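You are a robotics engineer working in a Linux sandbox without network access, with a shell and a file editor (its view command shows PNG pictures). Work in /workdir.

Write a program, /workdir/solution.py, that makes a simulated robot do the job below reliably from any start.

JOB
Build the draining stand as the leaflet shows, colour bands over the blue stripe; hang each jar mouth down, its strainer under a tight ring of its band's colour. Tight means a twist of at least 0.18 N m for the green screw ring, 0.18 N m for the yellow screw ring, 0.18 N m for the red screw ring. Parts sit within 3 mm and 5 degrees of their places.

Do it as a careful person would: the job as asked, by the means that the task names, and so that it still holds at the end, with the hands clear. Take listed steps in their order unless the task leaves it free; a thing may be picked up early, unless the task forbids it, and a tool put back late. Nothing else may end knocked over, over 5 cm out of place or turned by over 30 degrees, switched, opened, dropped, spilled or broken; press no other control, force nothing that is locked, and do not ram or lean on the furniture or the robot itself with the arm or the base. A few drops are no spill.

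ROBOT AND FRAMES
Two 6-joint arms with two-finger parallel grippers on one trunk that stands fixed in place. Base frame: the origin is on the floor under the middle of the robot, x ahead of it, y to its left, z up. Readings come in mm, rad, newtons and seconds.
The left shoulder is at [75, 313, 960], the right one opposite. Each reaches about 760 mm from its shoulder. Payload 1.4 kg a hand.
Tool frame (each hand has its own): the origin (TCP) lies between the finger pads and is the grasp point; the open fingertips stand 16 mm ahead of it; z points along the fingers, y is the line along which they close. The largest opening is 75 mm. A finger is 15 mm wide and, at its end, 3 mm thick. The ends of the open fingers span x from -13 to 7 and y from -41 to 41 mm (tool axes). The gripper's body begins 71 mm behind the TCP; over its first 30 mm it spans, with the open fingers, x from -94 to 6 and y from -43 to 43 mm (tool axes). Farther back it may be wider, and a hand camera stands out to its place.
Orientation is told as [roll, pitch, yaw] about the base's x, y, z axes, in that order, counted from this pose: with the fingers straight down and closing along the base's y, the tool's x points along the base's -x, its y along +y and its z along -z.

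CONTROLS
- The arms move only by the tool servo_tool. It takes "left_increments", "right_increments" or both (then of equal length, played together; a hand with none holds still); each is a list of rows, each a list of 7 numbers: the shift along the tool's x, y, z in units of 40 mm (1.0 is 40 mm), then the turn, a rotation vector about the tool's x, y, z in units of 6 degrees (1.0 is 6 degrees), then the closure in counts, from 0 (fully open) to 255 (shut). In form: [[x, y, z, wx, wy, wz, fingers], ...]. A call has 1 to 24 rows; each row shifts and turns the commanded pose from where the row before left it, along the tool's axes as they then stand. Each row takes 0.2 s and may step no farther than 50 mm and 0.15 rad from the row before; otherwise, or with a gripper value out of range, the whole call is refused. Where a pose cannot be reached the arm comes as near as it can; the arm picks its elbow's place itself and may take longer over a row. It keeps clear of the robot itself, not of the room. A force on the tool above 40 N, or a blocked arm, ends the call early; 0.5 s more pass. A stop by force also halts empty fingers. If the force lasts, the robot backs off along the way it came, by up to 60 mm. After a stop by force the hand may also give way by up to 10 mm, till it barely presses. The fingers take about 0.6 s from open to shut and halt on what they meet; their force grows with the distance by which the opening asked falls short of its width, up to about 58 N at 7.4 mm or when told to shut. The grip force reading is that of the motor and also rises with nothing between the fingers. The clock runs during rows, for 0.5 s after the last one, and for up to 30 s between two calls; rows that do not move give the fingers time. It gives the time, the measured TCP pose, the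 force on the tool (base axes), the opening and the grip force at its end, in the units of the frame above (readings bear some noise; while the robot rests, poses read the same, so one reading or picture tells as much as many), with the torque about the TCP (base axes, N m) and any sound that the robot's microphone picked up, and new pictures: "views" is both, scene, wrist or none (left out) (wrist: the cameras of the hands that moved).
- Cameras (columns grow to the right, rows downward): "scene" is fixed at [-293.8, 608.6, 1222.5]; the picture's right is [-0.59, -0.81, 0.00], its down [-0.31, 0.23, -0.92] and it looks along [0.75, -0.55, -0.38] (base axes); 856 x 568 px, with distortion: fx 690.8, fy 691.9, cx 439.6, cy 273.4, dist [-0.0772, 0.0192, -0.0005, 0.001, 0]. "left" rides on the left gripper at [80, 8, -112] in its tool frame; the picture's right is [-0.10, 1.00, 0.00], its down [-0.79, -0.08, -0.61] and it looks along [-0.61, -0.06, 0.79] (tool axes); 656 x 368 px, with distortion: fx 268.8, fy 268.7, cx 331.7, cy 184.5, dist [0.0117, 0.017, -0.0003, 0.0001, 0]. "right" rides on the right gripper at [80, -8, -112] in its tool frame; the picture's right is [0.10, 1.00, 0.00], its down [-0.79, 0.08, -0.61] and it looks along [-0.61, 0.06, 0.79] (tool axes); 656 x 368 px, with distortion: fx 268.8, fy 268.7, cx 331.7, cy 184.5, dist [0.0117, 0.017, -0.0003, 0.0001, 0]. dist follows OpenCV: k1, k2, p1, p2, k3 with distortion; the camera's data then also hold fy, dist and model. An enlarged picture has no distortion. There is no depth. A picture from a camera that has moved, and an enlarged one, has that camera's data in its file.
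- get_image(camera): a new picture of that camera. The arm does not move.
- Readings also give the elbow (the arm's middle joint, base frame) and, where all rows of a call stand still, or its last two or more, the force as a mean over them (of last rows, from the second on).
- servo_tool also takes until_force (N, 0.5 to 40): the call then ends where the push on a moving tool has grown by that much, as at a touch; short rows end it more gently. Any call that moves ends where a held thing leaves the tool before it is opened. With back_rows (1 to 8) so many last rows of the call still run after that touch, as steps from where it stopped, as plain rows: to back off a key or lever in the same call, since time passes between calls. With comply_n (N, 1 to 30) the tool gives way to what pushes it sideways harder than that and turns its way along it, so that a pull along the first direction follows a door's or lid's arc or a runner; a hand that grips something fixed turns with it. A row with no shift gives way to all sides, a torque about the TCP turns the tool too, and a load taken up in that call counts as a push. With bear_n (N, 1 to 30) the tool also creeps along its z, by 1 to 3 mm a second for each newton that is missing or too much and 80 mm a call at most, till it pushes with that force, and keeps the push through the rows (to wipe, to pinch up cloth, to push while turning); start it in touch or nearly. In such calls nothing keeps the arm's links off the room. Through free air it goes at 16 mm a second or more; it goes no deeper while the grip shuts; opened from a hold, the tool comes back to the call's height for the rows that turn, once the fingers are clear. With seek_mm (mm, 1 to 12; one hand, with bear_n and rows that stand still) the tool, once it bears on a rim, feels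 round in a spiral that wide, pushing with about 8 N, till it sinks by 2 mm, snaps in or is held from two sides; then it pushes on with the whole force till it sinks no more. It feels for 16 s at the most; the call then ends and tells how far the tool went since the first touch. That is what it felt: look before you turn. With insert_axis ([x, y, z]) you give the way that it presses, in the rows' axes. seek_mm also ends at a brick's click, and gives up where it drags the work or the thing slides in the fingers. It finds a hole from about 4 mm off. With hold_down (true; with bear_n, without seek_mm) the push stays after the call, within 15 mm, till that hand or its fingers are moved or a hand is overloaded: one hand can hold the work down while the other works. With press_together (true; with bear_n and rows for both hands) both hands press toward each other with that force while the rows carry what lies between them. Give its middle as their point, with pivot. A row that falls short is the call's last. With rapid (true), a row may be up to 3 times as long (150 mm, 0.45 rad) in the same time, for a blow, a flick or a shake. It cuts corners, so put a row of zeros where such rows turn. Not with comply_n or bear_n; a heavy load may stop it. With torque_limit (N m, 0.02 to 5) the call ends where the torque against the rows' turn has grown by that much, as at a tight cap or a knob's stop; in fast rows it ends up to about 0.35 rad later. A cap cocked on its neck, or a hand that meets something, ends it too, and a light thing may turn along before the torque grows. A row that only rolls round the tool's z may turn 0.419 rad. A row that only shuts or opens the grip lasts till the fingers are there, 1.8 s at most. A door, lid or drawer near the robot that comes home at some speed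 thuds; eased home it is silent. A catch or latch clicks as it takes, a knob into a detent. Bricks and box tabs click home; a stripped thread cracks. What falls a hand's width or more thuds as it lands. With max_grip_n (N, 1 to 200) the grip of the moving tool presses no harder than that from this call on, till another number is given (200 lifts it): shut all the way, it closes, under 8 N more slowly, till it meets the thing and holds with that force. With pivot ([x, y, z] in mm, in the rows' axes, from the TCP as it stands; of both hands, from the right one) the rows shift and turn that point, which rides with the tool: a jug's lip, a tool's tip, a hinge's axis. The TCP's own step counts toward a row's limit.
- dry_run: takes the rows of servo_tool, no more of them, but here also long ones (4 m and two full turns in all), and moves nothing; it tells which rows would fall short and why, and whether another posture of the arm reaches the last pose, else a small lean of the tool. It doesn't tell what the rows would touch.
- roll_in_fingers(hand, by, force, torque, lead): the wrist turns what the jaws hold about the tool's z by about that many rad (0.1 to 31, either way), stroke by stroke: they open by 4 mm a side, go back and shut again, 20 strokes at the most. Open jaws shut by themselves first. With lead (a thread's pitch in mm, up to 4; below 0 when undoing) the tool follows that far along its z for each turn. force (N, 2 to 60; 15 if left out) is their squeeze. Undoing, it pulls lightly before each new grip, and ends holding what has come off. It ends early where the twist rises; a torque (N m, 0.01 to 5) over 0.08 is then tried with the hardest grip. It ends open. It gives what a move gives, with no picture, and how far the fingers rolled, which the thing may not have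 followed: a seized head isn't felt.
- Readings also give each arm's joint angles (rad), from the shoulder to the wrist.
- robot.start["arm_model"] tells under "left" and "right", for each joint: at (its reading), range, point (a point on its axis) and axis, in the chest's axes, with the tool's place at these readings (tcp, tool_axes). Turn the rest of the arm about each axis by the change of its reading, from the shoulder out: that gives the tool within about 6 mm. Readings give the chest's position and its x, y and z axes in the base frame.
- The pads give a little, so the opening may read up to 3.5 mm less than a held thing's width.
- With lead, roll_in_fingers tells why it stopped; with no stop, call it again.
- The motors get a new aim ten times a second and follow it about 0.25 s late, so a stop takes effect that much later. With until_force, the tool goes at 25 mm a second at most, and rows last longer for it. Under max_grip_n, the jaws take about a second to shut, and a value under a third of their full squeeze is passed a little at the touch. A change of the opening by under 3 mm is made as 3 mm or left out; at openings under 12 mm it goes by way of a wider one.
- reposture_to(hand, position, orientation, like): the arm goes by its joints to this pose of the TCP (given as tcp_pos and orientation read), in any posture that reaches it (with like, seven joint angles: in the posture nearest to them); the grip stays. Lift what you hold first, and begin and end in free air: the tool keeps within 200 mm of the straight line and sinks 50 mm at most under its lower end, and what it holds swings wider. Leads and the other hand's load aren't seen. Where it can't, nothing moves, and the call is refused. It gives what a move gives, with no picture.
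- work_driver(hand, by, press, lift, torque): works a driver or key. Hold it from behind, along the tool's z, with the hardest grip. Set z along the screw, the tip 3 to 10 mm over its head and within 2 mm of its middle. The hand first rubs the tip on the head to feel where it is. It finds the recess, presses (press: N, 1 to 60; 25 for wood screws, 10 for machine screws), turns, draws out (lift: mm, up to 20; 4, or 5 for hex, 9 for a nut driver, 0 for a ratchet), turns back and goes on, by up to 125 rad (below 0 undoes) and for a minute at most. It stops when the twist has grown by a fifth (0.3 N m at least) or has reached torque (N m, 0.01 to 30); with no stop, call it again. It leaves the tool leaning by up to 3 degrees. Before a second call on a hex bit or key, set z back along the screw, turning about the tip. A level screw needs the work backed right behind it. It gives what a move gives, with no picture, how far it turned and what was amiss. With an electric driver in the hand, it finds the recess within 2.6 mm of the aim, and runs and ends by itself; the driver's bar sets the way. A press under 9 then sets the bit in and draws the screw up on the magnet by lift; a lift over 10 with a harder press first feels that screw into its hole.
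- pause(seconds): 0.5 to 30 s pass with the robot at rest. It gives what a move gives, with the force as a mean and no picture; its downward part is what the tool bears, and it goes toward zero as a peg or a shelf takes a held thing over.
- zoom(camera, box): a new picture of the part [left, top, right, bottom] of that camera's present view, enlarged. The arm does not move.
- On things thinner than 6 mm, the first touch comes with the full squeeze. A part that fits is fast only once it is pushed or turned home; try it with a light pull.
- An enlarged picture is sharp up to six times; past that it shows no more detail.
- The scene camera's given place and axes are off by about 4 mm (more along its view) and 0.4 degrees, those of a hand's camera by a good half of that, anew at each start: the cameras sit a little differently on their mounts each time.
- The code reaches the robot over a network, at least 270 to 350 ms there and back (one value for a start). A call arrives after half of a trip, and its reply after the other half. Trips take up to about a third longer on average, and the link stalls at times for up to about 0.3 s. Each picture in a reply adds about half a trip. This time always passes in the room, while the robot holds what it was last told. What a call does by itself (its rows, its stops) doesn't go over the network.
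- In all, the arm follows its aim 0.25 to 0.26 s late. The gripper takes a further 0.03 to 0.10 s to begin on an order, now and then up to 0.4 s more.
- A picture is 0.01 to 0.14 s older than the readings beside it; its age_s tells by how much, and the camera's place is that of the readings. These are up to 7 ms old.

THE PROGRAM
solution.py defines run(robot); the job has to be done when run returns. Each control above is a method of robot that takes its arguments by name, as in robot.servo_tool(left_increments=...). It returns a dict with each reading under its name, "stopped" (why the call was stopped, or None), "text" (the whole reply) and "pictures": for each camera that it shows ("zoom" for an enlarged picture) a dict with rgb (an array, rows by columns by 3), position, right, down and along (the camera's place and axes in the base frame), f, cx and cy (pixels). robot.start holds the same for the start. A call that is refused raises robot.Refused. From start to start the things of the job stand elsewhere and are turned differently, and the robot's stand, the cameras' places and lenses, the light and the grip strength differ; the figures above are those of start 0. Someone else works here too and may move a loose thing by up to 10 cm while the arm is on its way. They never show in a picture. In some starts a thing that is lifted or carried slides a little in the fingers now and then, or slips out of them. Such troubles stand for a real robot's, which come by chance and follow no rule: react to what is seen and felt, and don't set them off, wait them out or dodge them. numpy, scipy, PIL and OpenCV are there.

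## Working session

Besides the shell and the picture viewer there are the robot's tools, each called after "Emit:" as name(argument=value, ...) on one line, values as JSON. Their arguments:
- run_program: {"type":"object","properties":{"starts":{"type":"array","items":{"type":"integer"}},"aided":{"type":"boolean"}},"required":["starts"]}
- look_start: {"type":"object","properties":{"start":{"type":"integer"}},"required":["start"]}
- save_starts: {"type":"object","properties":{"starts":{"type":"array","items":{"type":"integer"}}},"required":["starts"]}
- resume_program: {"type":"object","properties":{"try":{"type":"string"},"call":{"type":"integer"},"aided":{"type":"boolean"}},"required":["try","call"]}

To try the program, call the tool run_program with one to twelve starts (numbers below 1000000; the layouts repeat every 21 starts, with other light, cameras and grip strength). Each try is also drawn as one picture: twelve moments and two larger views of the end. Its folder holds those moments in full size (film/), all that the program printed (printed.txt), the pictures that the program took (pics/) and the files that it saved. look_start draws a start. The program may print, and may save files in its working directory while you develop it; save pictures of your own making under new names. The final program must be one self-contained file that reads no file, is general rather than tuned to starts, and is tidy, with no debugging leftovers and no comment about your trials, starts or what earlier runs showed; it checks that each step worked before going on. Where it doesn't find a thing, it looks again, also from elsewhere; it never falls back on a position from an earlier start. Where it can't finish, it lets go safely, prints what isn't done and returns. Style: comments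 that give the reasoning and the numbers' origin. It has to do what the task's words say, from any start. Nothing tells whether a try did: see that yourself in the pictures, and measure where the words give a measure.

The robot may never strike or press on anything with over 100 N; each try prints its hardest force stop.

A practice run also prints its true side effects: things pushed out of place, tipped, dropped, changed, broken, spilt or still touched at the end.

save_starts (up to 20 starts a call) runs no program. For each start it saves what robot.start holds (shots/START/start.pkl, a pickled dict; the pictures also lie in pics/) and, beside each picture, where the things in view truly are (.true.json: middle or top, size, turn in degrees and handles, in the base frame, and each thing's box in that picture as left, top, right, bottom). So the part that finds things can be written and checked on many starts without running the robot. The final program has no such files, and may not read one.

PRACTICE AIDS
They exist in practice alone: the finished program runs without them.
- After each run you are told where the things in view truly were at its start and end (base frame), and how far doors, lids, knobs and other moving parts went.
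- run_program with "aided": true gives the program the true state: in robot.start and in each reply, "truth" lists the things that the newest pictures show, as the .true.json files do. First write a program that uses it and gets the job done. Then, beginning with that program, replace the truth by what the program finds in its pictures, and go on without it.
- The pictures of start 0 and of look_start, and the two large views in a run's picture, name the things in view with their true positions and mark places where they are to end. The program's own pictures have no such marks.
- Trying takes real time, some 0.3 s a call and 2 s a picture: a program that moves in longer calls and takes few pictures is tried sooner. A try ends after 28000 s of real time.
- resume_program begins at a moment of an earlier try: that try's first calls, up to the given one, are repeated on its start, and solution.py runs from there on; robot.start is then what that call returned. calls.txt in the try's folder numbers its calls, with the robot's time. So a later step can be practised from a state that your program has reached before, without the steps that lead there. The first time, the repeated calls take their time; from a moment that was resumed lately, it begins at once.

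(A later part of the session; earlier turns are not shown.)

```bash
cd /workdir/dev/src; cat 70_finding.py
```

```text
# ----------------------------------------------------------------------------------------------------------------
# Finding things. All views vote on where a colour lies over the table; the thing's cross-section is slid over
# these votes, and the best guesses are then fitted to the pictures' edges.
# ----------------------------------------------------------------------------------------------------------------

WHOLE_TABLE = ((170, -700), (930, 760))  # what lies beyond, neither arm can reach
LOOKS = {"board": "blue", "leaflet": "white", "cloth": "white", "dish": "white", "bar": "wood", "leg": "wood",
         "jar": "jade", "strainer": "steel"}
LEVEL, LOOSE = spread(20, 0.2, 0.1, 20), spread(20, 12, 25, 25)  # lying flat on a known top, or anyhow
VIEW_DOUBT = spread(0.7, 0.7, 0.3, 0.3)  # what a single view may be off by


def ground(things, points):
    """Height of the table, board or dish floor under the points."""
    height = np.full(np.shape(points)[:-1], TABLE)
    for thing in things:
        if thing.kind in ("board", "dish"):
            inside = (np.abs((points[..., :2] - thing.pose[:2, 3]) @ thing.pose[:2, :2]) < thing.shape.corners.max(0)[:2])
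            height = np.where(inside.all(-1), TABLE + (BOARD if thing.kind == "board" else DISH_FLOOR), height)
    return height


def votes(views, colour, points, screens=()):
    """The share of the views that see the colour at each point; near views count most."""
    yes, seen = 0, 0.05
    for view in views:
        pixels = view.project(points)
        weight = view.within(pixels) * np.minimum(1, 400 / norm(points - view.camera[:3, 3])) ** 2
        yes, seen = yes + weight * view.sample(pixels, colour, screens), seen + weight * view.sample(pixels, "lit")
    return (yes / seen).astype(np.float32)


def table_top(views):
    """The table's outline: the least rectangle round all that shows its colour."""
    xs, ys = np.arange(100, 1150, 8.0), np.arange(-900, 1000, 8.0)
    points = np.stack(np.broadcast_arrays(xs[:, None], ys, TABLE), -1)
    bare = np.maximum(votes(views, "table", points), votes(views, "blue", points + BOARD * UP)) > 0.6
    _, labels, stats, _ = cv2.connectedComponentsWithStats(cv2.morphologyEx(bare.astype(np.uint8), cv2.MORPH_OPEN,
                                                                            np.ones((4, 4))))
    bare &= (labels > 0) & (stats[labels, cv2.CC_STAT_AREA] > 300)
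    corners = cv2.boxPoints(cv2.minAreaRect(points[bare][:, :2].astype(np.float32)))
    return Convex([(x, y, z) for x, y in corners for z in (-1e4, 1e4)])


def guesses(kind, colour, views, table, things, area, count, rests=None):
    """Up to count poses for each way of lying, as (score, pose), best first."""
    shape = SHAPES[kind]
    cell = np.clip(shape.radius / 12, 3, 10)
    border = shape.radius + 4 * cell
    xs, ys = (np.arange(a - border, b + border, cell) for a, b in zip(*area))
    flat = np.stack(np.broadcast_arrays(xs[:, None], ys, 0.0), -1)
    floor = ground([] if kind in ("board", "dish", "leaflet") else things, flat)
    steps = cell * np.arange(-int(border / cell), int(border / cell) + 1)
    pale = ("white", "steel")  # pale things pass for one another, so those that are known are left out
    screens = [other for other in things if colour in pale and other.colour == "white" and other.holder is None]
    found = []
    for rest in rests or shape.rests:
        level = flat + (floor + rest.level)[..., None] * UP
        share = votes(views, colour, level, screens)
        patch = np.stack(np.broadcast_arrays(steps[:, None], steps, rest.level), -1)
        spins = np.arange(0, rest.period + 1e-6, max(4 * DEG, 1.5 * cell / shape.radius))
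        scores = []
        for spin in spins:
            section = local(turn(2, spin) @ rest.pose, patch)
            inside = np.any([body.distance(section) < 0.2 for body in shape.coloured], 0).astype(np.float32)
            rim = cv2.dilate(inside, cv2.getStructuringElement(cv2.MORPH_ELLIPSE, (7, 7))) - inside
            scores.append(cv2.filter2D(share, -1, inside / inside.sum() - 0.7 * rim / rim.sum()))
        score, best_spin = np.max(scores, 0), spins[np.argmax(scores, 0)]
        score[((flat[..., :2] < area[0]) | (flat[..., :2] > area[1])).any(-1) | (table.distance(flat) > 0)] = 0
        for other in things:
            if other.holder is None:
                score[other.distance(level) < 2] = 0
        for _ in range(count):
            at = np.unravel_index(score.argmax(), score.shape)
            if score[at] > 0.1:
                found.append((score[at], pose(flat[at] + floor[at] * UP) @ turn(2, best_spin[at]) @ rest.pose))
            score[norm(flat - flat[at]) < 0.9 * shape.radius] = 0
    return sorted(found, key=lambda guess: -guess[0])


def refine(thing, views, others, uncertainty, rounds):
    """Fits one thing to the views, which stay as they are."""
    start, seen = thing.pose, []
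    for seen in searches(views, [thing], others, rounds):
        for share in (1 / 2, 1 / 3):
            H = np.diag(uncertainty ** -2.0)
            pull = -H @ difference(start, thing.pose)
            for sighting in seen:
                (H6, pull6), axes = sighting.equations(share, VIEW_DOUBT), sighting.axes()
                H, pull = H + axes.T @ H6 @ axes, pull + axes.T @ pull6
            thing.pose = nudged(thing.pose, np.linalg.solve(H, pull))
    return seen


def sweep(thing, views, others, uncertainty):
    """Tries thousands of poses round the thing's, and keeps the one whose edges, all together, lie on the sharpest
    steps. Edge by edge, a fit would slip onto a neighbouring one, as on the dish's narrow rim."""
    seen = [sighting.steps(uncertainty) for sighting in sightings(views, [thing], others)]
    if seen:
        sharpness, rows = (np.vstack(part) for part in zip(*seen))
        last, best, random = sharpness.shape[1] - 1, np.zeros(6), np.random.default_rng(0)
        for share in (1, 0.6, 0.35, 0.2, 0.1):
            changes = best + share * uncertainty * random.normal(size=(1000, 6))
            places = np.clip((changes @ rows.T + last / 2).round().astype(int), 0, last)
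            score = cv2.GaussianBlur(sharpness, (9, 1), 1.5 * share)[np.arange(len(rows)), places].mean(1)
            best = changes[(score - 0.004 * norm(changes / uncertainty) ** 2).argmax()]
        thing.pose = nudged(thing.pose, best)


class Fix:
    """Where one view by itself puts a thing. It takes a sighting's place in the joint estimate."""

    def __init__(self, sighting, others, uncertainty):
        self.view, self.thing, self.axes = sighting.view, sighting.thing, sighting.axes
        trial, others = self.thing.copy(), [other for other in others if other is not self.thing]
        sweep(trial, [self.view], others, uncertainty)
        self.seen = refine(trial, [self.view], others, uncertainty, [(1, False), (0.6, False)])
        self.sureness = sum((seen.equations(1 / 3, MODEL_DOUBT)[0] for seen in self.seen), np.zeros((6, 6)))
        self.pose = inverse(self.view.camera) @ trial.seen_from(self.view)

    def equations(self, *_):
        """A fix that is more than five times its own error from what all else says counts less and less."""
        miss = difference(self.thing.seen_from(self.view), self.view.camera @ self.pose)
        H = self.sureness / (1 + miss @ self.sureness @ miss / 25)
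        return H, H @ miss


def agreement(seen):
    """How well the pictures bear a pose out, from 0 to 1: half by the colour along its outline, half by its edges."""
    contrast = np.concatenate([np.zeros(3)] + [s.contrast() for s in seen])
    hits = np.concatenate([np.zeros(3)] + [s.misses() < s.reach / 2.5 for s in seen])
    return (contrast.mean() + hits.mean()) / 2


def best_views(thing, views, others, count):
    """The views that show the most of the thing from the nearest."""
    seen = sightings(views, [thing], others)
    worth = [len(s.edges) * np.median(norm(s.locate()[3])) for s in seen]
    return [seen[i].view for i in np.argsort(worth)[::-1][:count]]


def laid_flat(thing, things):
    """The thing's pose set exactly on the top under it, if it lies nearly so; else None."""
    floor = ground([other for other in things if other is not thing], thing.pose[:3, 3])
    for rest in thing.shape.rests:
        up = thing.pose[:3, :3] @ rest.pose[2, :3]
        if thing.shape.round and rest.period:
            up = unit(UP - thing.pose[:3, 2] * thing.pose[2, 2])
        rise = floor + rest.pose[2, 3] - thing.pose[2, 3]
        if angle_between(up, UP) < 5 * DEG and abs(rise) < 2.5:
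            return nudged(thing.pose, np.r_[0, 0, rise, cross(up, UP)])
    return None


def fit_guess(kind, colour, T, views, things):
    """The ways to fit a guess to the views, as (agreement, thing)."""
    shape = SHAPES[kind]
    reach = max(10, shape.radius / 5)
    rounds = [(reach, True), (reach, True), (reach / 2, True), (reach / 3, True), (3, False), (1.5, False)]
    usual = abs(T[2, 2] - 1) < 1e-6
    near = best_views(Thing(kind, T, colour), views, things, 6)
    # A cross-section hardly tells a lying part's two ends apart, nor a board's length from its width.
    spins = (0, 90) if kind == "board" else (0, 180) if abs(T[2, 2]) < 0.5 else (0,)
    fits = []
    for spin in spins:
        thing = Thing(kind, nudged(T, np.r_[0, 0, 0, 0, 0, spin * DEG]), colour)
        merit = agreement(refine(thing, near, things, LEVEL, rounds))
        # The usual way of lying wins a close call, and lying flat wins over leaning on something.
        fits.append((merit + 0.05 * usual, thing))
        if shape.round and merit > 0.12:
            thing = Thing(kind, thing.pose, colour)
            merit = agreement(refine(thing, near, things, LOOSE, rounds[:2] + rounds))
            fits.append((merit + 0.05 * usual - 0.06, thing))
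    return fits


def find(kind, colour, views, table, things, area=WHOLE_TABLE, count=1, rests=None):
    """Up to count things of a kind that are not among the known ones, as (agreement, thing), best first."""
    options = guesses(kind, colour, views, table, things, area, count + 1, rests)
    if kind == "cloth":  # it has no edges to fit
        return [(1.0, Thing(kind, T, colour)) for _, T in options[:1]]
    fits = [fit for score, T in options if score > 0.4 * options[:count][-1][0]
            for fit in fit_guess(kind, colour, T, views, things)]
    found = []
    for merit, thing in sorted(fits, key=lambda fit: -fit[0]):
        if all(other.distance(thing.pose[:3, 3]) > 8 and norm(other.pose[:3, 3] - thing.pose[:3, 3]) > 25
               for _, other in found):
            found.append((merit, thing))
    return found[:count]


def uncertainty_of(thing, things):
    """Sets a thing exactly on the top under it if it lies nearly so, and tells how sure its pose then is."""
    flat = laid_flat(thing, things)
    if flat is None:
        return spread(5, 3, 6, 6)
    thing.pose = flat
    return spread(5, 0.15, 0.05, 5)


PARTS = [("board", None, 2), ("dish", None, 1), ("bar", None, 1), *[("ring", colour, 1) for colour in BANDS],
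         ("leg", None, 2), ("leaflet", None, 1), ("cloth", None, 1), ("jar", None, 3), ("strainer", None, 3)]
FOUND = 0.38  # the agreement that a true find passes and a chance one doesn't


def first_estimate(arms, views):
    """Calibrates both arms and finds all the parts, from views that are still some degrees off."""
    table, rough = table_top(views), Estimate(arms)
    for kind, colour, _ in PARTS:
        if kind in ("dish", "bar", "board", "ring"):
            colour = colour or LOOKS[kind]
            options = guesses(kind, colour, views, table, [], WHOLE_TABLE, 1, SHAPES[kind].rests[:1])
            if options:
                rough.add(Thing(kind, options[0][1], colour), spread(25, 6 if kind in ("bar", "ring") else 0.1, 0.1, 10))
    rough.adjust(views, searches(views, rough.things, rough.things, [(r, True) for r in (60, 45, 34, 25, 18, 13, 10, 7, 5, 4)]))
    for _ in range(2):
        table, estimate = table_top(views), Estimate(arms)
        add_missing(estimate, views, table, PARTS[:7])
        rounds = [(10, True), (7, True), (5, True), (4, False), (2.5, False), (1.5, False)]
        estimate.adjust(views, searches(views, estimate.things, estimate.things, rounds))
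    add_missing(estimate, views, table, PARTS)
    estimate.adjust(views, searches(views, estimate.things, estimate.things, [(3, False), (2, False), (1.5, False)]))
    return estimate, table


def add_missing(estimate, views, table, parts):
    for kind, colour, count in parts:
        colour = colour or LOOKS[kind]
        missing = count - sum(thing.colour == colour for thing in estimate.all(kind))
        rests = SHAPES[kind].rests[:None if SHAPES[kind].round else 1]  # legs and bar come in their holders
        for merit, thing in find(kind, colour, views, table, estimate.things, WHOLE_TABLE, missing, rests) if missing else ():
            thing.merit = merit
            if merit > FOUND:
                estimate.add(thing, uncertainty_of(thing, estimate.things))



def face_stripe(dish, views):
    """Turns the dish's frame so that its stripe, a dark patch 60 mm long on one outer wall, lies toward -y."""
    evidence = 0
    for side, view in itertools.product((-1, 1), views):
        wall = carry(dish.pose, np.array([(x, side * 54.0, 7) for x in (-20, 0, 20, -60, -45, 45, 60)]))
        pixels, toward = view.project(wall), unit(view.camera[:3, 3] - wall[1])
        if side * dish.pose[:3, 1] @ toward > 0.3 and view.within(pixels).all() and not view.hands_hide(wall).any():
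            brightness = tints(view.sample(pixels[None]))[0, :, 0]
            evidence -= side * np.clip(np.median(brightness[3:]) - np.median(brightness[:3]) - 0.3, -0.2, 0.6)
    if evidence < 0:
        dish.pose = dish.pose @ turn(2, np.pi)


def read_bands(bar, views):
    """Turns the bar's frame so that its bands lie toward -y, and tells the place of each colour's hole along it."""
    patch = np.c_[tuple(grid((-7, 0, 7), (-35.5, -33), (BAR_HALF,)))]
    points = np.stack([patch + x * X for x in HOLES])
    readings = []
    for T in (bar.pose, bar.pose @ turn(2, np.pi)):
        shares = {colour: votes(views, colour, carry(T, points)).mean(-1) for colour in BANDS}
        for order in itertools.permutations(BANDS):
            readings.append((sum(shares[colour][i] for i, colour in enumerate(order)), T, order))
    _, bar.pose, order = max(readings, key=lambda reading: reading[0])
    return dict(zip(order, HOLES))
```

```bash
cd /workdir/dev/src; cat 80_planning.py 85_motion.py
```

```text
# ----------------------------------------------------------------------------------------------------------------
# Planning: ways to hold a part, postures that reach it and paths that keep clear of everything.
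# ----------------------------------------------------------------------------------------------------------------

TRUNK = Thing("trunk", np.eye(4))
RISE = 65.0  # the hand comes down from this high, which brings the finger tips over a standing jar
FAR = 45.0  # gaps wider than this aren't worked out
ROOM = 28.0  # kept on the way: the arm cuts corners by up to 15 mm and hangs up to 10 mm low
PARKED = {"left": np.array([55, -25, 125, 65, 0, 0]) * DEG, "right": np.array([-55, -25, 125, 65, 0, 0]) * DEG}


class Grips:
    """Ways to hold a part: the tool's pose in the part's frame, the width between the pads, the opening on the way
    in, and a cost for those that hold it less well or are awkward."""

    def __init__(self, kind, poses, widths, openings, costs):
        self.kind, self.poses, self.widths, self.openings, self.costs = kind, poses, widths, openings, costs

    def __getitem__(self, which):
        return Grips(self.kind, self.poses[which], self.widths[which], self.openings[which], self.costs[which])

    def __len__(self):
        return len(self.costs)

    def cost(self):
        return self.costs.min(initial=np.inf)

    def best(self):
        return self[self.costs.argmin()]


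def pinches(kind, *places):
    """Each place is (point, the axis along which the fingers close, width, how far toward the tips the point lies,
    the fingers' room a side on the way in, cost). The hand may come from any side about the closing axis."""
    rows = []
    for point, axis, width, depth, room, cost in places:
        for flip, tilt in itertools.product((0,) if SHAPES[kind].round else (0, np.pi), np.arange(0, 360, 6) * DEG):
            closing = turn(2, flip + np.pi / 2 * (axis == 0))
            # The narrow end of a finger is centred on x = 2.
            T = pose(point, DOWN) @ closing @ turn(1, tilt) @ pose((-2, 0, -depth))
            rows.append((T, width, min(width + 2 * room, WIDEST), cost))
    grips = Grips(kind, *map(np.array, zip(*rows)))
    centres, radii = hand_balls(grips.poses, grips.openings)
    return grips[(SHAPES[kind].distance(centres) - radii).min(-1) > 2.5]


BODY_PINCHES = [((0, 0, z), 1, 2 * JAR_RADIUS, 2, 9.5, 0) for z in (15, -8, -30)]
GRIPS = {
    "leg": pinches("leg", ((0, 0, 16), 0, 10, 4, 10, 0), ((0, 0, -22), 0, 10, 6, 10, 0.3),
                   ((0, 0, 12), 1, 50, 13.5, 8, 0.8), ((0, 0, 12), 1, 50, 15.5, 8, 1.2)),
    # The bar is too wide for the hand, so it is taken by a web between two holes, or by the rail beside one.
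    "bar": pinches("bar", *[((x, 0, 0), 0, 27, depth, 13, cost) for x in (-37, 37) for depth, cost in ((9, 0), (15, 1))],
                   *[((0, y, 0), 1, 13.5, depth, 13, cost) for y in (-30.5, 30.5) for depth, cost in ((9, 0.3), (15, 1))]),
    "ring": pinches("ring", ((0, 0, 0), 1, 46, 12, 8, 0), ((0, 0, 2), 1, 46, 12, 8, 0.2)),
    # Only the very tips hold a strainer's flange, so that they stay above the jar's rim until the plug is in.
    "strainer": pinches("strainer", ((0, 0, 5.5), 1, 38, 13, 8, 0), ((0, 0, -2), 1, 32, 12, 9, 1)),
    "jar": pinches("jar", *BODY_PINCHES, ((0, 0, 44), 1, 2 * NECK_RADIUS, 10, 8, 0.4)),
    "capped jar": pinches("capped jar", *BODY_PINCHES, ((0, 0, RING_HOME), 1, 46, 12, 8, 0.3)),
}


def grip_in_use(arm):
    """The grip that the arm has now, as a set of one."""
    opening = min(arm.held_width + 12, WIDEST)
    return Grips(arm.held.kind, inverse(arm.held.pose)[None], *np.array([[arm.held_width], [opening], [0]]))


def twins(kind, T, step=10):
    """The poses in which a part looks just as it does at T."""
    spins = np.arange(0, 360, step if SHAPES[kind].round else 180 if kind == "leg" else 360)
    return T @ turn(2, spins * DEG)


def ball_gaps(a, b):
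    """The least gap between two sets of balls."""
    (centres_a, radii_a), (centres_b, radii_b) = a, b
    squares = ((centres_a ** 2).sum(-1)[..., :, None] + (centres_b ** 2).sum(-1)[..., None, :]
               - 2 * centres_a @ np.swapaxes(centres_b, -1, -2))
    return (np.sqrt(np.abs(squares)) - radii_a[:, None] - radii_b).min((-1, -2))


def gaps(arm, angles, widths, things, loaded=False):
    """For each posture, the gaps to the table, to the arm's own upper part, to the trunk and to each thing."""
    centres, radii = arm.balls(angles, widths, loaded)
    upper, hand = len(LINK_BALLS[0]), sum(map(len, LINK_BALLS))
    radii = radii + 3 * (radii > 12)  # the bulky parts are known less well than the fingers
    found = [(centres[..., 2] - radii).min(-1) - TABLE,
             ball_gaps((centres[:, :upper], radii[:upper]), (centres[:, hand::3], radii[hand::3]))]
    centres, radii = centres[:, upper - 1:], np.broadcast_to(radii[upper - 1:], centres[:, upper - 1:, 0].shape)
    for thing in [TRUNK] + [thing for thing in things if thing.holder is not arm]:
        points = local(thing.place(), centres)
        corners = thing.shape.corners
        near = np.maximum(points - corners.max(0), corners.min(0) - points).max(-1) < radii + FAR
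        gap = np.full(near.shape, FAR)
        gap[near] = thing.shape.distance(points[near]) - radii[near]
        found.append(gap.min(-1))
    return np.minimum(np.stack(found, -1), FAR)


def usable(arm, grips, T, things, rise=RISE):
    """Those of the grips with which the arm can come straight down to a part at T from rise mm above, and go back up.
    Each is turned to its handiest twin, and what is awkward about it is added to its cost."""
    spins, things = twins(grips.kind, np.eye(4)), things + [Thing(grips.kind, T)]
    tools = T @ spins[:, None] @ grips.poses
    at = np.nonzero(tools[..., 2, 2] < 0.35)
    centres, radii = hand_balls(tools[at], grips.openings[at[1]])
    keep = ((centres[..., 2] - radii).min(-1) > TABLE) & (leeway(arm.angles_for(tools[at])) > 0)
    at = at[0][keep], at[1][keep]
    cost = 0.4 * (1 + tools[at][:, 2, 2])
    for height in (0, rise, rise / 2, rise / 5):
        angles = arm.angles_for(shifted(tools[at], height * UP))
        room = leeway(angles)
        gap = np.vstack([gaps(arm, np.nan_to_num(angles[i:i + 200]), grips.openings[at[1][i:i + 200]], things)
                         for i in range(0, max(len(angles), 1), 200)])
        cost += 0.3 * ramp(room, 15 * DEG, 0) + 0.5 * np.exp(-np.maximum(gap, 0) / 4).sum(-1)
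        keep = (room > 0) & (gap.min(-1) > (8 if height == rise else 0.8))
        at, cost = (at[0][keep], at[1][keep]), cost[keep]
    costs = np.full(tools.shape[:2], np.inf)
    costs[at] = cost
    poses, costs = spins[costs.argmin(0)] @ grips.poses, grips.costs + costs.min(0)
    return Grips(grips.kind, poses, grips.widths, grips.openings, costs)[np.isfinite(costs)]


def free_spots(table, things, taker, giver):
    """Places on the bare table where one arm can put a part down for the other, best first. At 340 mm from its foot
    an arm stands upright over a part with the most room in all its joints."""
    spots = np.c_[tuple(grid(np.arange(200, 620, 15), np.arange(-600, 601, 15), (TABLE,)))]
    room = -table.distance(spots) + 70
    for thing in [TRUNK] + things:
        if thing.holder is None:
            # The hand's bulk begins 45 mm up, so low things may be nearer than tall ones.
            corners = carry(thing.pose, thing.shape.corners)
            outline = Convex([(x, y, z) for x, y, _ in corners for z in (-1e4, 1e4)])
            room = np.minimum(room, outline.distance(spots) + 70 * (corners[:, 2].max() < TABLE + 45))
    worth = (np.minimum(room, 140) / 60 - np.abs(norm(spots - FOOT[taker.hand] * [1, 1, 0] - TABLE * UP) - 340) / 100
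             - norm(spots - FOOT[giver.hand]) / 400)
    worth[room < 105] = -np.inf
    found = []
    while np.isfinite(worth.max()) and len(found) < 5:
        found.append(spots[worth.argmax()])
        worth[norm(spots - found[-1]) < 70] = -np.inf
    return found


def plan_handover(giver, taker, grips, things, random, roll=0.0):
    """The giver's posture and the taker's grip for passing a part on in the air, or None. The taker comes in along
    its fingers; the giver can still roll by so much, and leaves along its own."""
    part = giver.held
    spins = twins(part.kind, np.eye(4), 15)
    which = np.tile(np.arange(len(grips)), len(spins))
    poses = (spins[:, None] @ grips.poses).reshape(-1, 4, 4)
    givers_hand = hand_balls(inverse(part.pose), grip_in_use(giver).openings[0])
    room = np.full(len(poses), FAR)
    for back, i in itertools.product((0, 15, 40), range(0, len(poses), 200)):
        some = slice(i, i + 200)
        centres, radii = hand_balls(poses[some] @ pose(-back * UP), grips.openings[which[some]])
        room[some] = np.minimum(room[some], ball_gaps((centres, radii), givers_hand))
        room[some][(part.shape.distance(centres) - radii).min(-1) < 2] = 0
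    free = np.flatnonzero(room > 5)
    if not len(free):
        return None
    tools = pose(random.uniform((280, -130, 900), (520, 130, 1100), (6000, 3)), Rotation.random(6000, random).as_matrix())
    ease = np.min([leeway(giver.angles_for(tools @ T)) for T in (np.eye(4), turn(2, roll), pose(-RISE * UP))], 0)
    pick, grip = random.choice(np.flatnonzero(ease > 0), 20000), random.choice(free, 20000)
    takes = tools[pick] @ part.pose @ poses[grip]
    ease = np.min([ease[pick]] + [leeway(taker.angles_for(takes @ T)) for T in (np.eye(4), pose(-RISE * UP))], 0)
    cost = (grips.costs[which[grip]] + 2 * ramp(ease, 20 * DEG, 0) + 2 * ramp(room[grip], 40, 0)
            + (tools[pick, 2, 3] - TABLE) / 500)
    for i in np.argsort(np.where(ease > 0, cost, np.inf))[:min(200, (ease > 0).sum())]:
        gives = giver.angles_for(tools[pick[i]] @ np.array([np.eye(4), turn(2, roll), pose(-RISE * UP)]))
        comes = taker.angles_for(takes[i] @ np.array([np.eye(4), pose(-RISE * UP)]))
        if min(gaps(giver, gives, WIDEST, things, True).min(), gaps(taker, comes, WIDEST, [t for t in things if t is not part]).min()) > ROOM:
            centres, radii = taker.balls(comes[0], WIDEST)
            if ball_gaps(giver.balls(gives, WIDEST), (centres[radii > 30], radii[radii > 30])).min() > 40:
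                chosen = grips[which[grip[i]]]
                chosen.poses = poses[grip[i]]
                return gives[0], chosen
    return None


def path_length(angles):
    """How far the hand travels over each step; a turn counts as the way of a point 300 mm from it."""
    tools = links(angles)[3]
    steps = difference(tools[:-1], tools[1:])
    return np.maximum(norm(steps[:, :3]), 300 * norm(steps[:, 3:]))


def plan_path(arm, goal, things, other, random):
    """Corners of a path in joint space from the arm's posture to the goal; None if there is none. Of all the straight
    pieces between some handy postures, only those on the shortest way so far are checked."""
    others_balls = other.balls(other.angles, other.width)

    def slack(angles):
        apart = ball_gaps(arm.balls(angles, arm.width, True), others_balls)
        return np.minimum(gaps(arm, angles, arm.width, things, True).min(-1), apart)

    ends = np.array([arm.angles, goal])
    end_slack, end_tools = slack(ends), links(ends)[3]

    def clear(angles):
        away = norm(links(angles)[3][:, None, :3, 3] - end_tools[:, :3, 3])
        return slack(angles) > np.minimum(ROOM, (end_slack - 2 + 0.25 * away).min(-1))

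    lifted = [solve_angles(shifted(end_tools, height * UP)) for height in (40, 90)]
    leaning = [ends + np.array([0, -2, 1, 0, 0, 0]) * k * DEG for k in (4, 9, 16)]
    mixed = ends[0] + random.uniform(-0.2, 1.2, (60, 6)) * (goal - ends[0]) + random.normal(0, 0.25, (60, 6))
    nodes = np.vstack([*lifted, *leaning, mixed - np.array([0, 0.3, 0, 0, 0, 0]), PARKED[arm.hand]])
    nodes = nodes[leeway(nodes) > 0]
    nodes = np.vstack([ends, nodes[clear(nodes)]])
    lengths = norm((nodes[:, None] - nodes) * [3, 3, 2.5, 1.5, 1.2, 0.8]) + 0.15
    checked = set()
    while len(checked) < 400:
        before = dijkstra(lengths, indices=1, return_predecessors=True)[1]
        if before[0] < 0:
            break
        way = [0]
        while way[-1] != 1:
            way.append(before[way[-1]])
        for a, b in zip(way, way[1:]):
            if (a, b) not in checked:
                checked.add((a, b))
                if not clear(np.linspace(nodes[a], nodes[b], 3 + int(lengths[a, b] * 12))).all():
                    lengths[a, b] = lengths[b, a] = np.inf
                    break
        else:
            return nodes[way]
    return None


def vantage(arm, marks, things, busy, random, distances=(170, 380), across=None):
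    """A posture from which the arm's camera sees the marks well, or None. It keeps clear of the other arm in each of
    its busy postures, and looks across the given line of sight if it can."""
    count, middle = 4000, marks.mean(0)
    heading, dip = random.uniform(0, 2 * np.pi, count), random.uniform(15, 80, count) * DEG
    distance = random.uniform(*distances, count)
    # The marks should show 15 degrees above the picture's middle, where the fingers are out of the way.
    cameras = (pose(middle) @ turn(2, heading) @ turn(1, np.pi / 2 + dip) @ pose(-distance[:, None] * UP)
               @ turn(2, random.uniform(0, 2 * np.pi, count)) @ turn(0, -15 * DEG))
    angles = arm.angles_for(cameras @ inverse(arm.lens))
    worth = -distance / 150 - np.abs(dip - 45 * DEG) - 0.1 * norm(angles - arm.angles)
    if across is not None:
        worth += 1.5 * norm(cross(unit(middle - cameras[:, :3, 3]), across))
    usable = np.flatnonzero(leeway(angles) > 3 * DEG)
    room = gaps(arm, angles[usable], WIDEST, things).min(-1)
    for balls in busy:
        room = np.minimum(room, ball_gaps(arm.balls(angles[usable], WIDEST), balls) - 15)
    usable = usable[room > ROOM]
    usable = usable[np.argsort(-worth[usable])[:40]]
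    for i in usable:
        eye = cameras[i, :3, 3]
        hidden = [thing.shape.hides(local(thing.place(), eye), local(thing.place(), marks), 3) for thing in things]
        worth[i] -= 4 * np.any(hidden + [behind(balls, eye, marks) for balls in busy], 0).mean()
    return angles[usable[worth[usable].argmax()]] if len(usable) else None


# ----------------------------------------------------------------------------------------------------------------
# Moving. The joints are soft, about 0.4 N for each mm that the aim leads the tool, and they stick. So the aim is
# kept track of, each move is corrected by the readings, and a push is simply an aim that lies beyond the touch.
# ----------------------------------------------------------------------------------------------------------------


class Mishap(Exception):
    """Something didn't go as planned; the step is begun again from what can then be seen."""


class Body:
    """Both arms with their cameras."""

    def __init__(self, robot):
        self.robot, self.reply = robot, robot.start
        self.arms = {hand: Arm(hand, robot.start) for hand in HANDS}

    def other(self, arm):
        return self.arms[HANDS[1 - HANDS.index(arm.hand)]]

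    def note(self, reply):
        self.reply = reply
        for hand, arm in self.arms.items():
            arm.angles, arm.width = read_angles(reply, hand), reply[hand + "_grip_width"]
            arm.force = np.array(reply.get(hand + "_mean force", reply[hand + "_ft_force"]))
            arm.torque = np.array(reply[hand + "_torque"])

    def play(self, aims, **options):
        """Leads each arm through its list of aims, a row for each. Returns why it was stopped, if it was."""
        rows = {}
        for arm, path in aims.items():
            tools = links(np.vstack([arm.aim, path]))[3]
            if np.isnan(tools).any():
                raise Mishap("the way leads out of the arm's reach")
            steps = inverse(tools[:-1]) @ tools[1:]
            rows[arm] = np.c_[steps[:, :3, 3] / 40, rotation_vector(steps[:, :3, :3]) / (6 * DEG),
                              np.full(len(steps), arm.closure)]
        for part in np.array_split(np.arange(len(path)), -(-len(path) // 24)):
            self.note(self.robot.servo_tool(**{arm.hand + "_increments": rows[arm][part].tolist() for arm in rows}, **options))
            stopped = self.reply["stopped"]
            for arm in aims:
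                arm.aim = arm.angles.copy() if stopped else np.array(aims[arm][part[-1]])
            if stopped:
                return stopped
        return None

    def move(self, aims):
        """Plays rows that nothing should stop."""
        stopped = self.play(aims)
        if stopped:
            raise Mishap(stopped)

    def follow(self, ways):
        """Takes each arm along the corners of its way, at up to 200 mm a second and gently at both ends."""
        dense, lengths = {}, {}
        for arm, corners in ways.items():
            corners = np.vstack([arm.aim, corners])
            dense[arm] = np.vstack([corners[:1]] + [np.linspace(a, b, 25)[1:] for a, b in zip(corners, corners[1:])])
            lengths[arm] = np.r_[0, np.cumsum(path_length(dense[arm]) + 1e-6)]
            arm.wobble = np.zeros(6)
        longest = max(length[-1] for length in lengths.values())
        marks = [0.0]
        while marks[-1] < longest:
            marks.append(marks[-1] + min(40, 10 + 0.7 * marks[-1], 4 + 0.45 * (longest - marks[-1])))
        shares = np.minimum(np.array(marks[1:]) / longest, 1)
        self.move({arm: np.c_[tuple(np.interp(shares * lengths[arm][-1], lengths[arm], a) for a in dense[arm].T)]
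                   for arm in ways})

    def line_to(self, arm, change, step):
        """Aims that shift the tool along a straight line, and turn it if the change has six numbers."""
        change = np.r_[change, np.zeros(6 - len(change))]
        count = int(max(norm(change[:3]), 150 * norm(change[3:])) / step) + 1
        angles = arm.angles_for(nudged(arm.tool(), np.linspace(0, 1, count + 1)[:, None] * change))
        return arm.aim + angles[1:] - angles[0]

    def nudge(self, arm, change, step=12.0):
        self.move({arm: self.line_to(arm, change, step)})

    def glide(self, arm, T, within=1.0, point=(0, 0, 0), height=0.6):
        """Goes straight to a pose through free air, and corrects till this point of the tool reads within so many mm
        of its place; an error in height counts by the given share."""
        for attempt in range(6):
            now = arm.tool()
            change = difference(now, T)
            miss = (T - now)[:3] @ np.r_[point, 1]
            if max(norm(miss * [1, 1, height]), 80 * norm(change[3:])) < within:
                break
            aims = self.line_to(arm, change * (np.array([1, 1, height, 0.5, 0.5, 0.5]) if attempt else 1), 12)
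            # A joint only moves once its aim leads by its sticking. Making up half of that keeps it from hunting.
            way = np.tanh((aims[-1] - arm.aim) / (0.08 * DEG))
            aims += 0.5 * np.abs(way) * (STICKING * way - (arm.aim - arm.angles))
            self.move({arm: np.vstack([aims, aims[-1]])})

    def relax(self, arm):
        """Takes the aim back to where the tool is, so that it no longer pushes."""
        lead = path_length(np.array([arm.aim, arm.angles]))[0]
        self.move({arm: np.linspace(arm.aim, arm.angles, 2 + int(lead / 10))[1:]})

    def fingers(self, arm, width):
        """Opens to a width, or shuts with all the force at 0."""
        closure = float(np.clip(round(255 * (1 - width / WIDEST)), 0, 255))
        if closure != arm.closure:
            arm.closure = closure
            self.move({arm: [arm.aim]})

    def stances(self):
        return {hand: Stance(arm) for hand, arm in self.arms.items()}

    def look(self, arms, around=None):
        """New views from the arms' cameras, enlarged round the given points if there are any."""
        self.note(self.robot.pause(seconds=0.5))  # an arm creeps on for a moment after a move
        stances, views = self.stances(), []
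        for arm in arms:
            if around is None:
                picture = self.robot.get_image(camera=arm.hand)["pictures"][arm.hand]
            else:
                whole = View(arm.first_picture, arm.hand, stances)
                pixels = np.clip(whole.project(around), 0, whole.size)
                half = np.minimum(np.maximum(np.ptp(pixels, axis=0) / 2 + 10, whole.size / 12), whole.size / 2)
                middle = np.clip((pixels.min(0) + pixels.max(0)) / 2, half, whole.size - half)
                box = np.r_[middle - half, middle + half].round().astype(int).tolist()
                picture = self.robot.zoom(camera=arm.hand, box=box)["pictures"]["zoom"]
            views.append(View(picture, arm.hand, stances))
        return views
```

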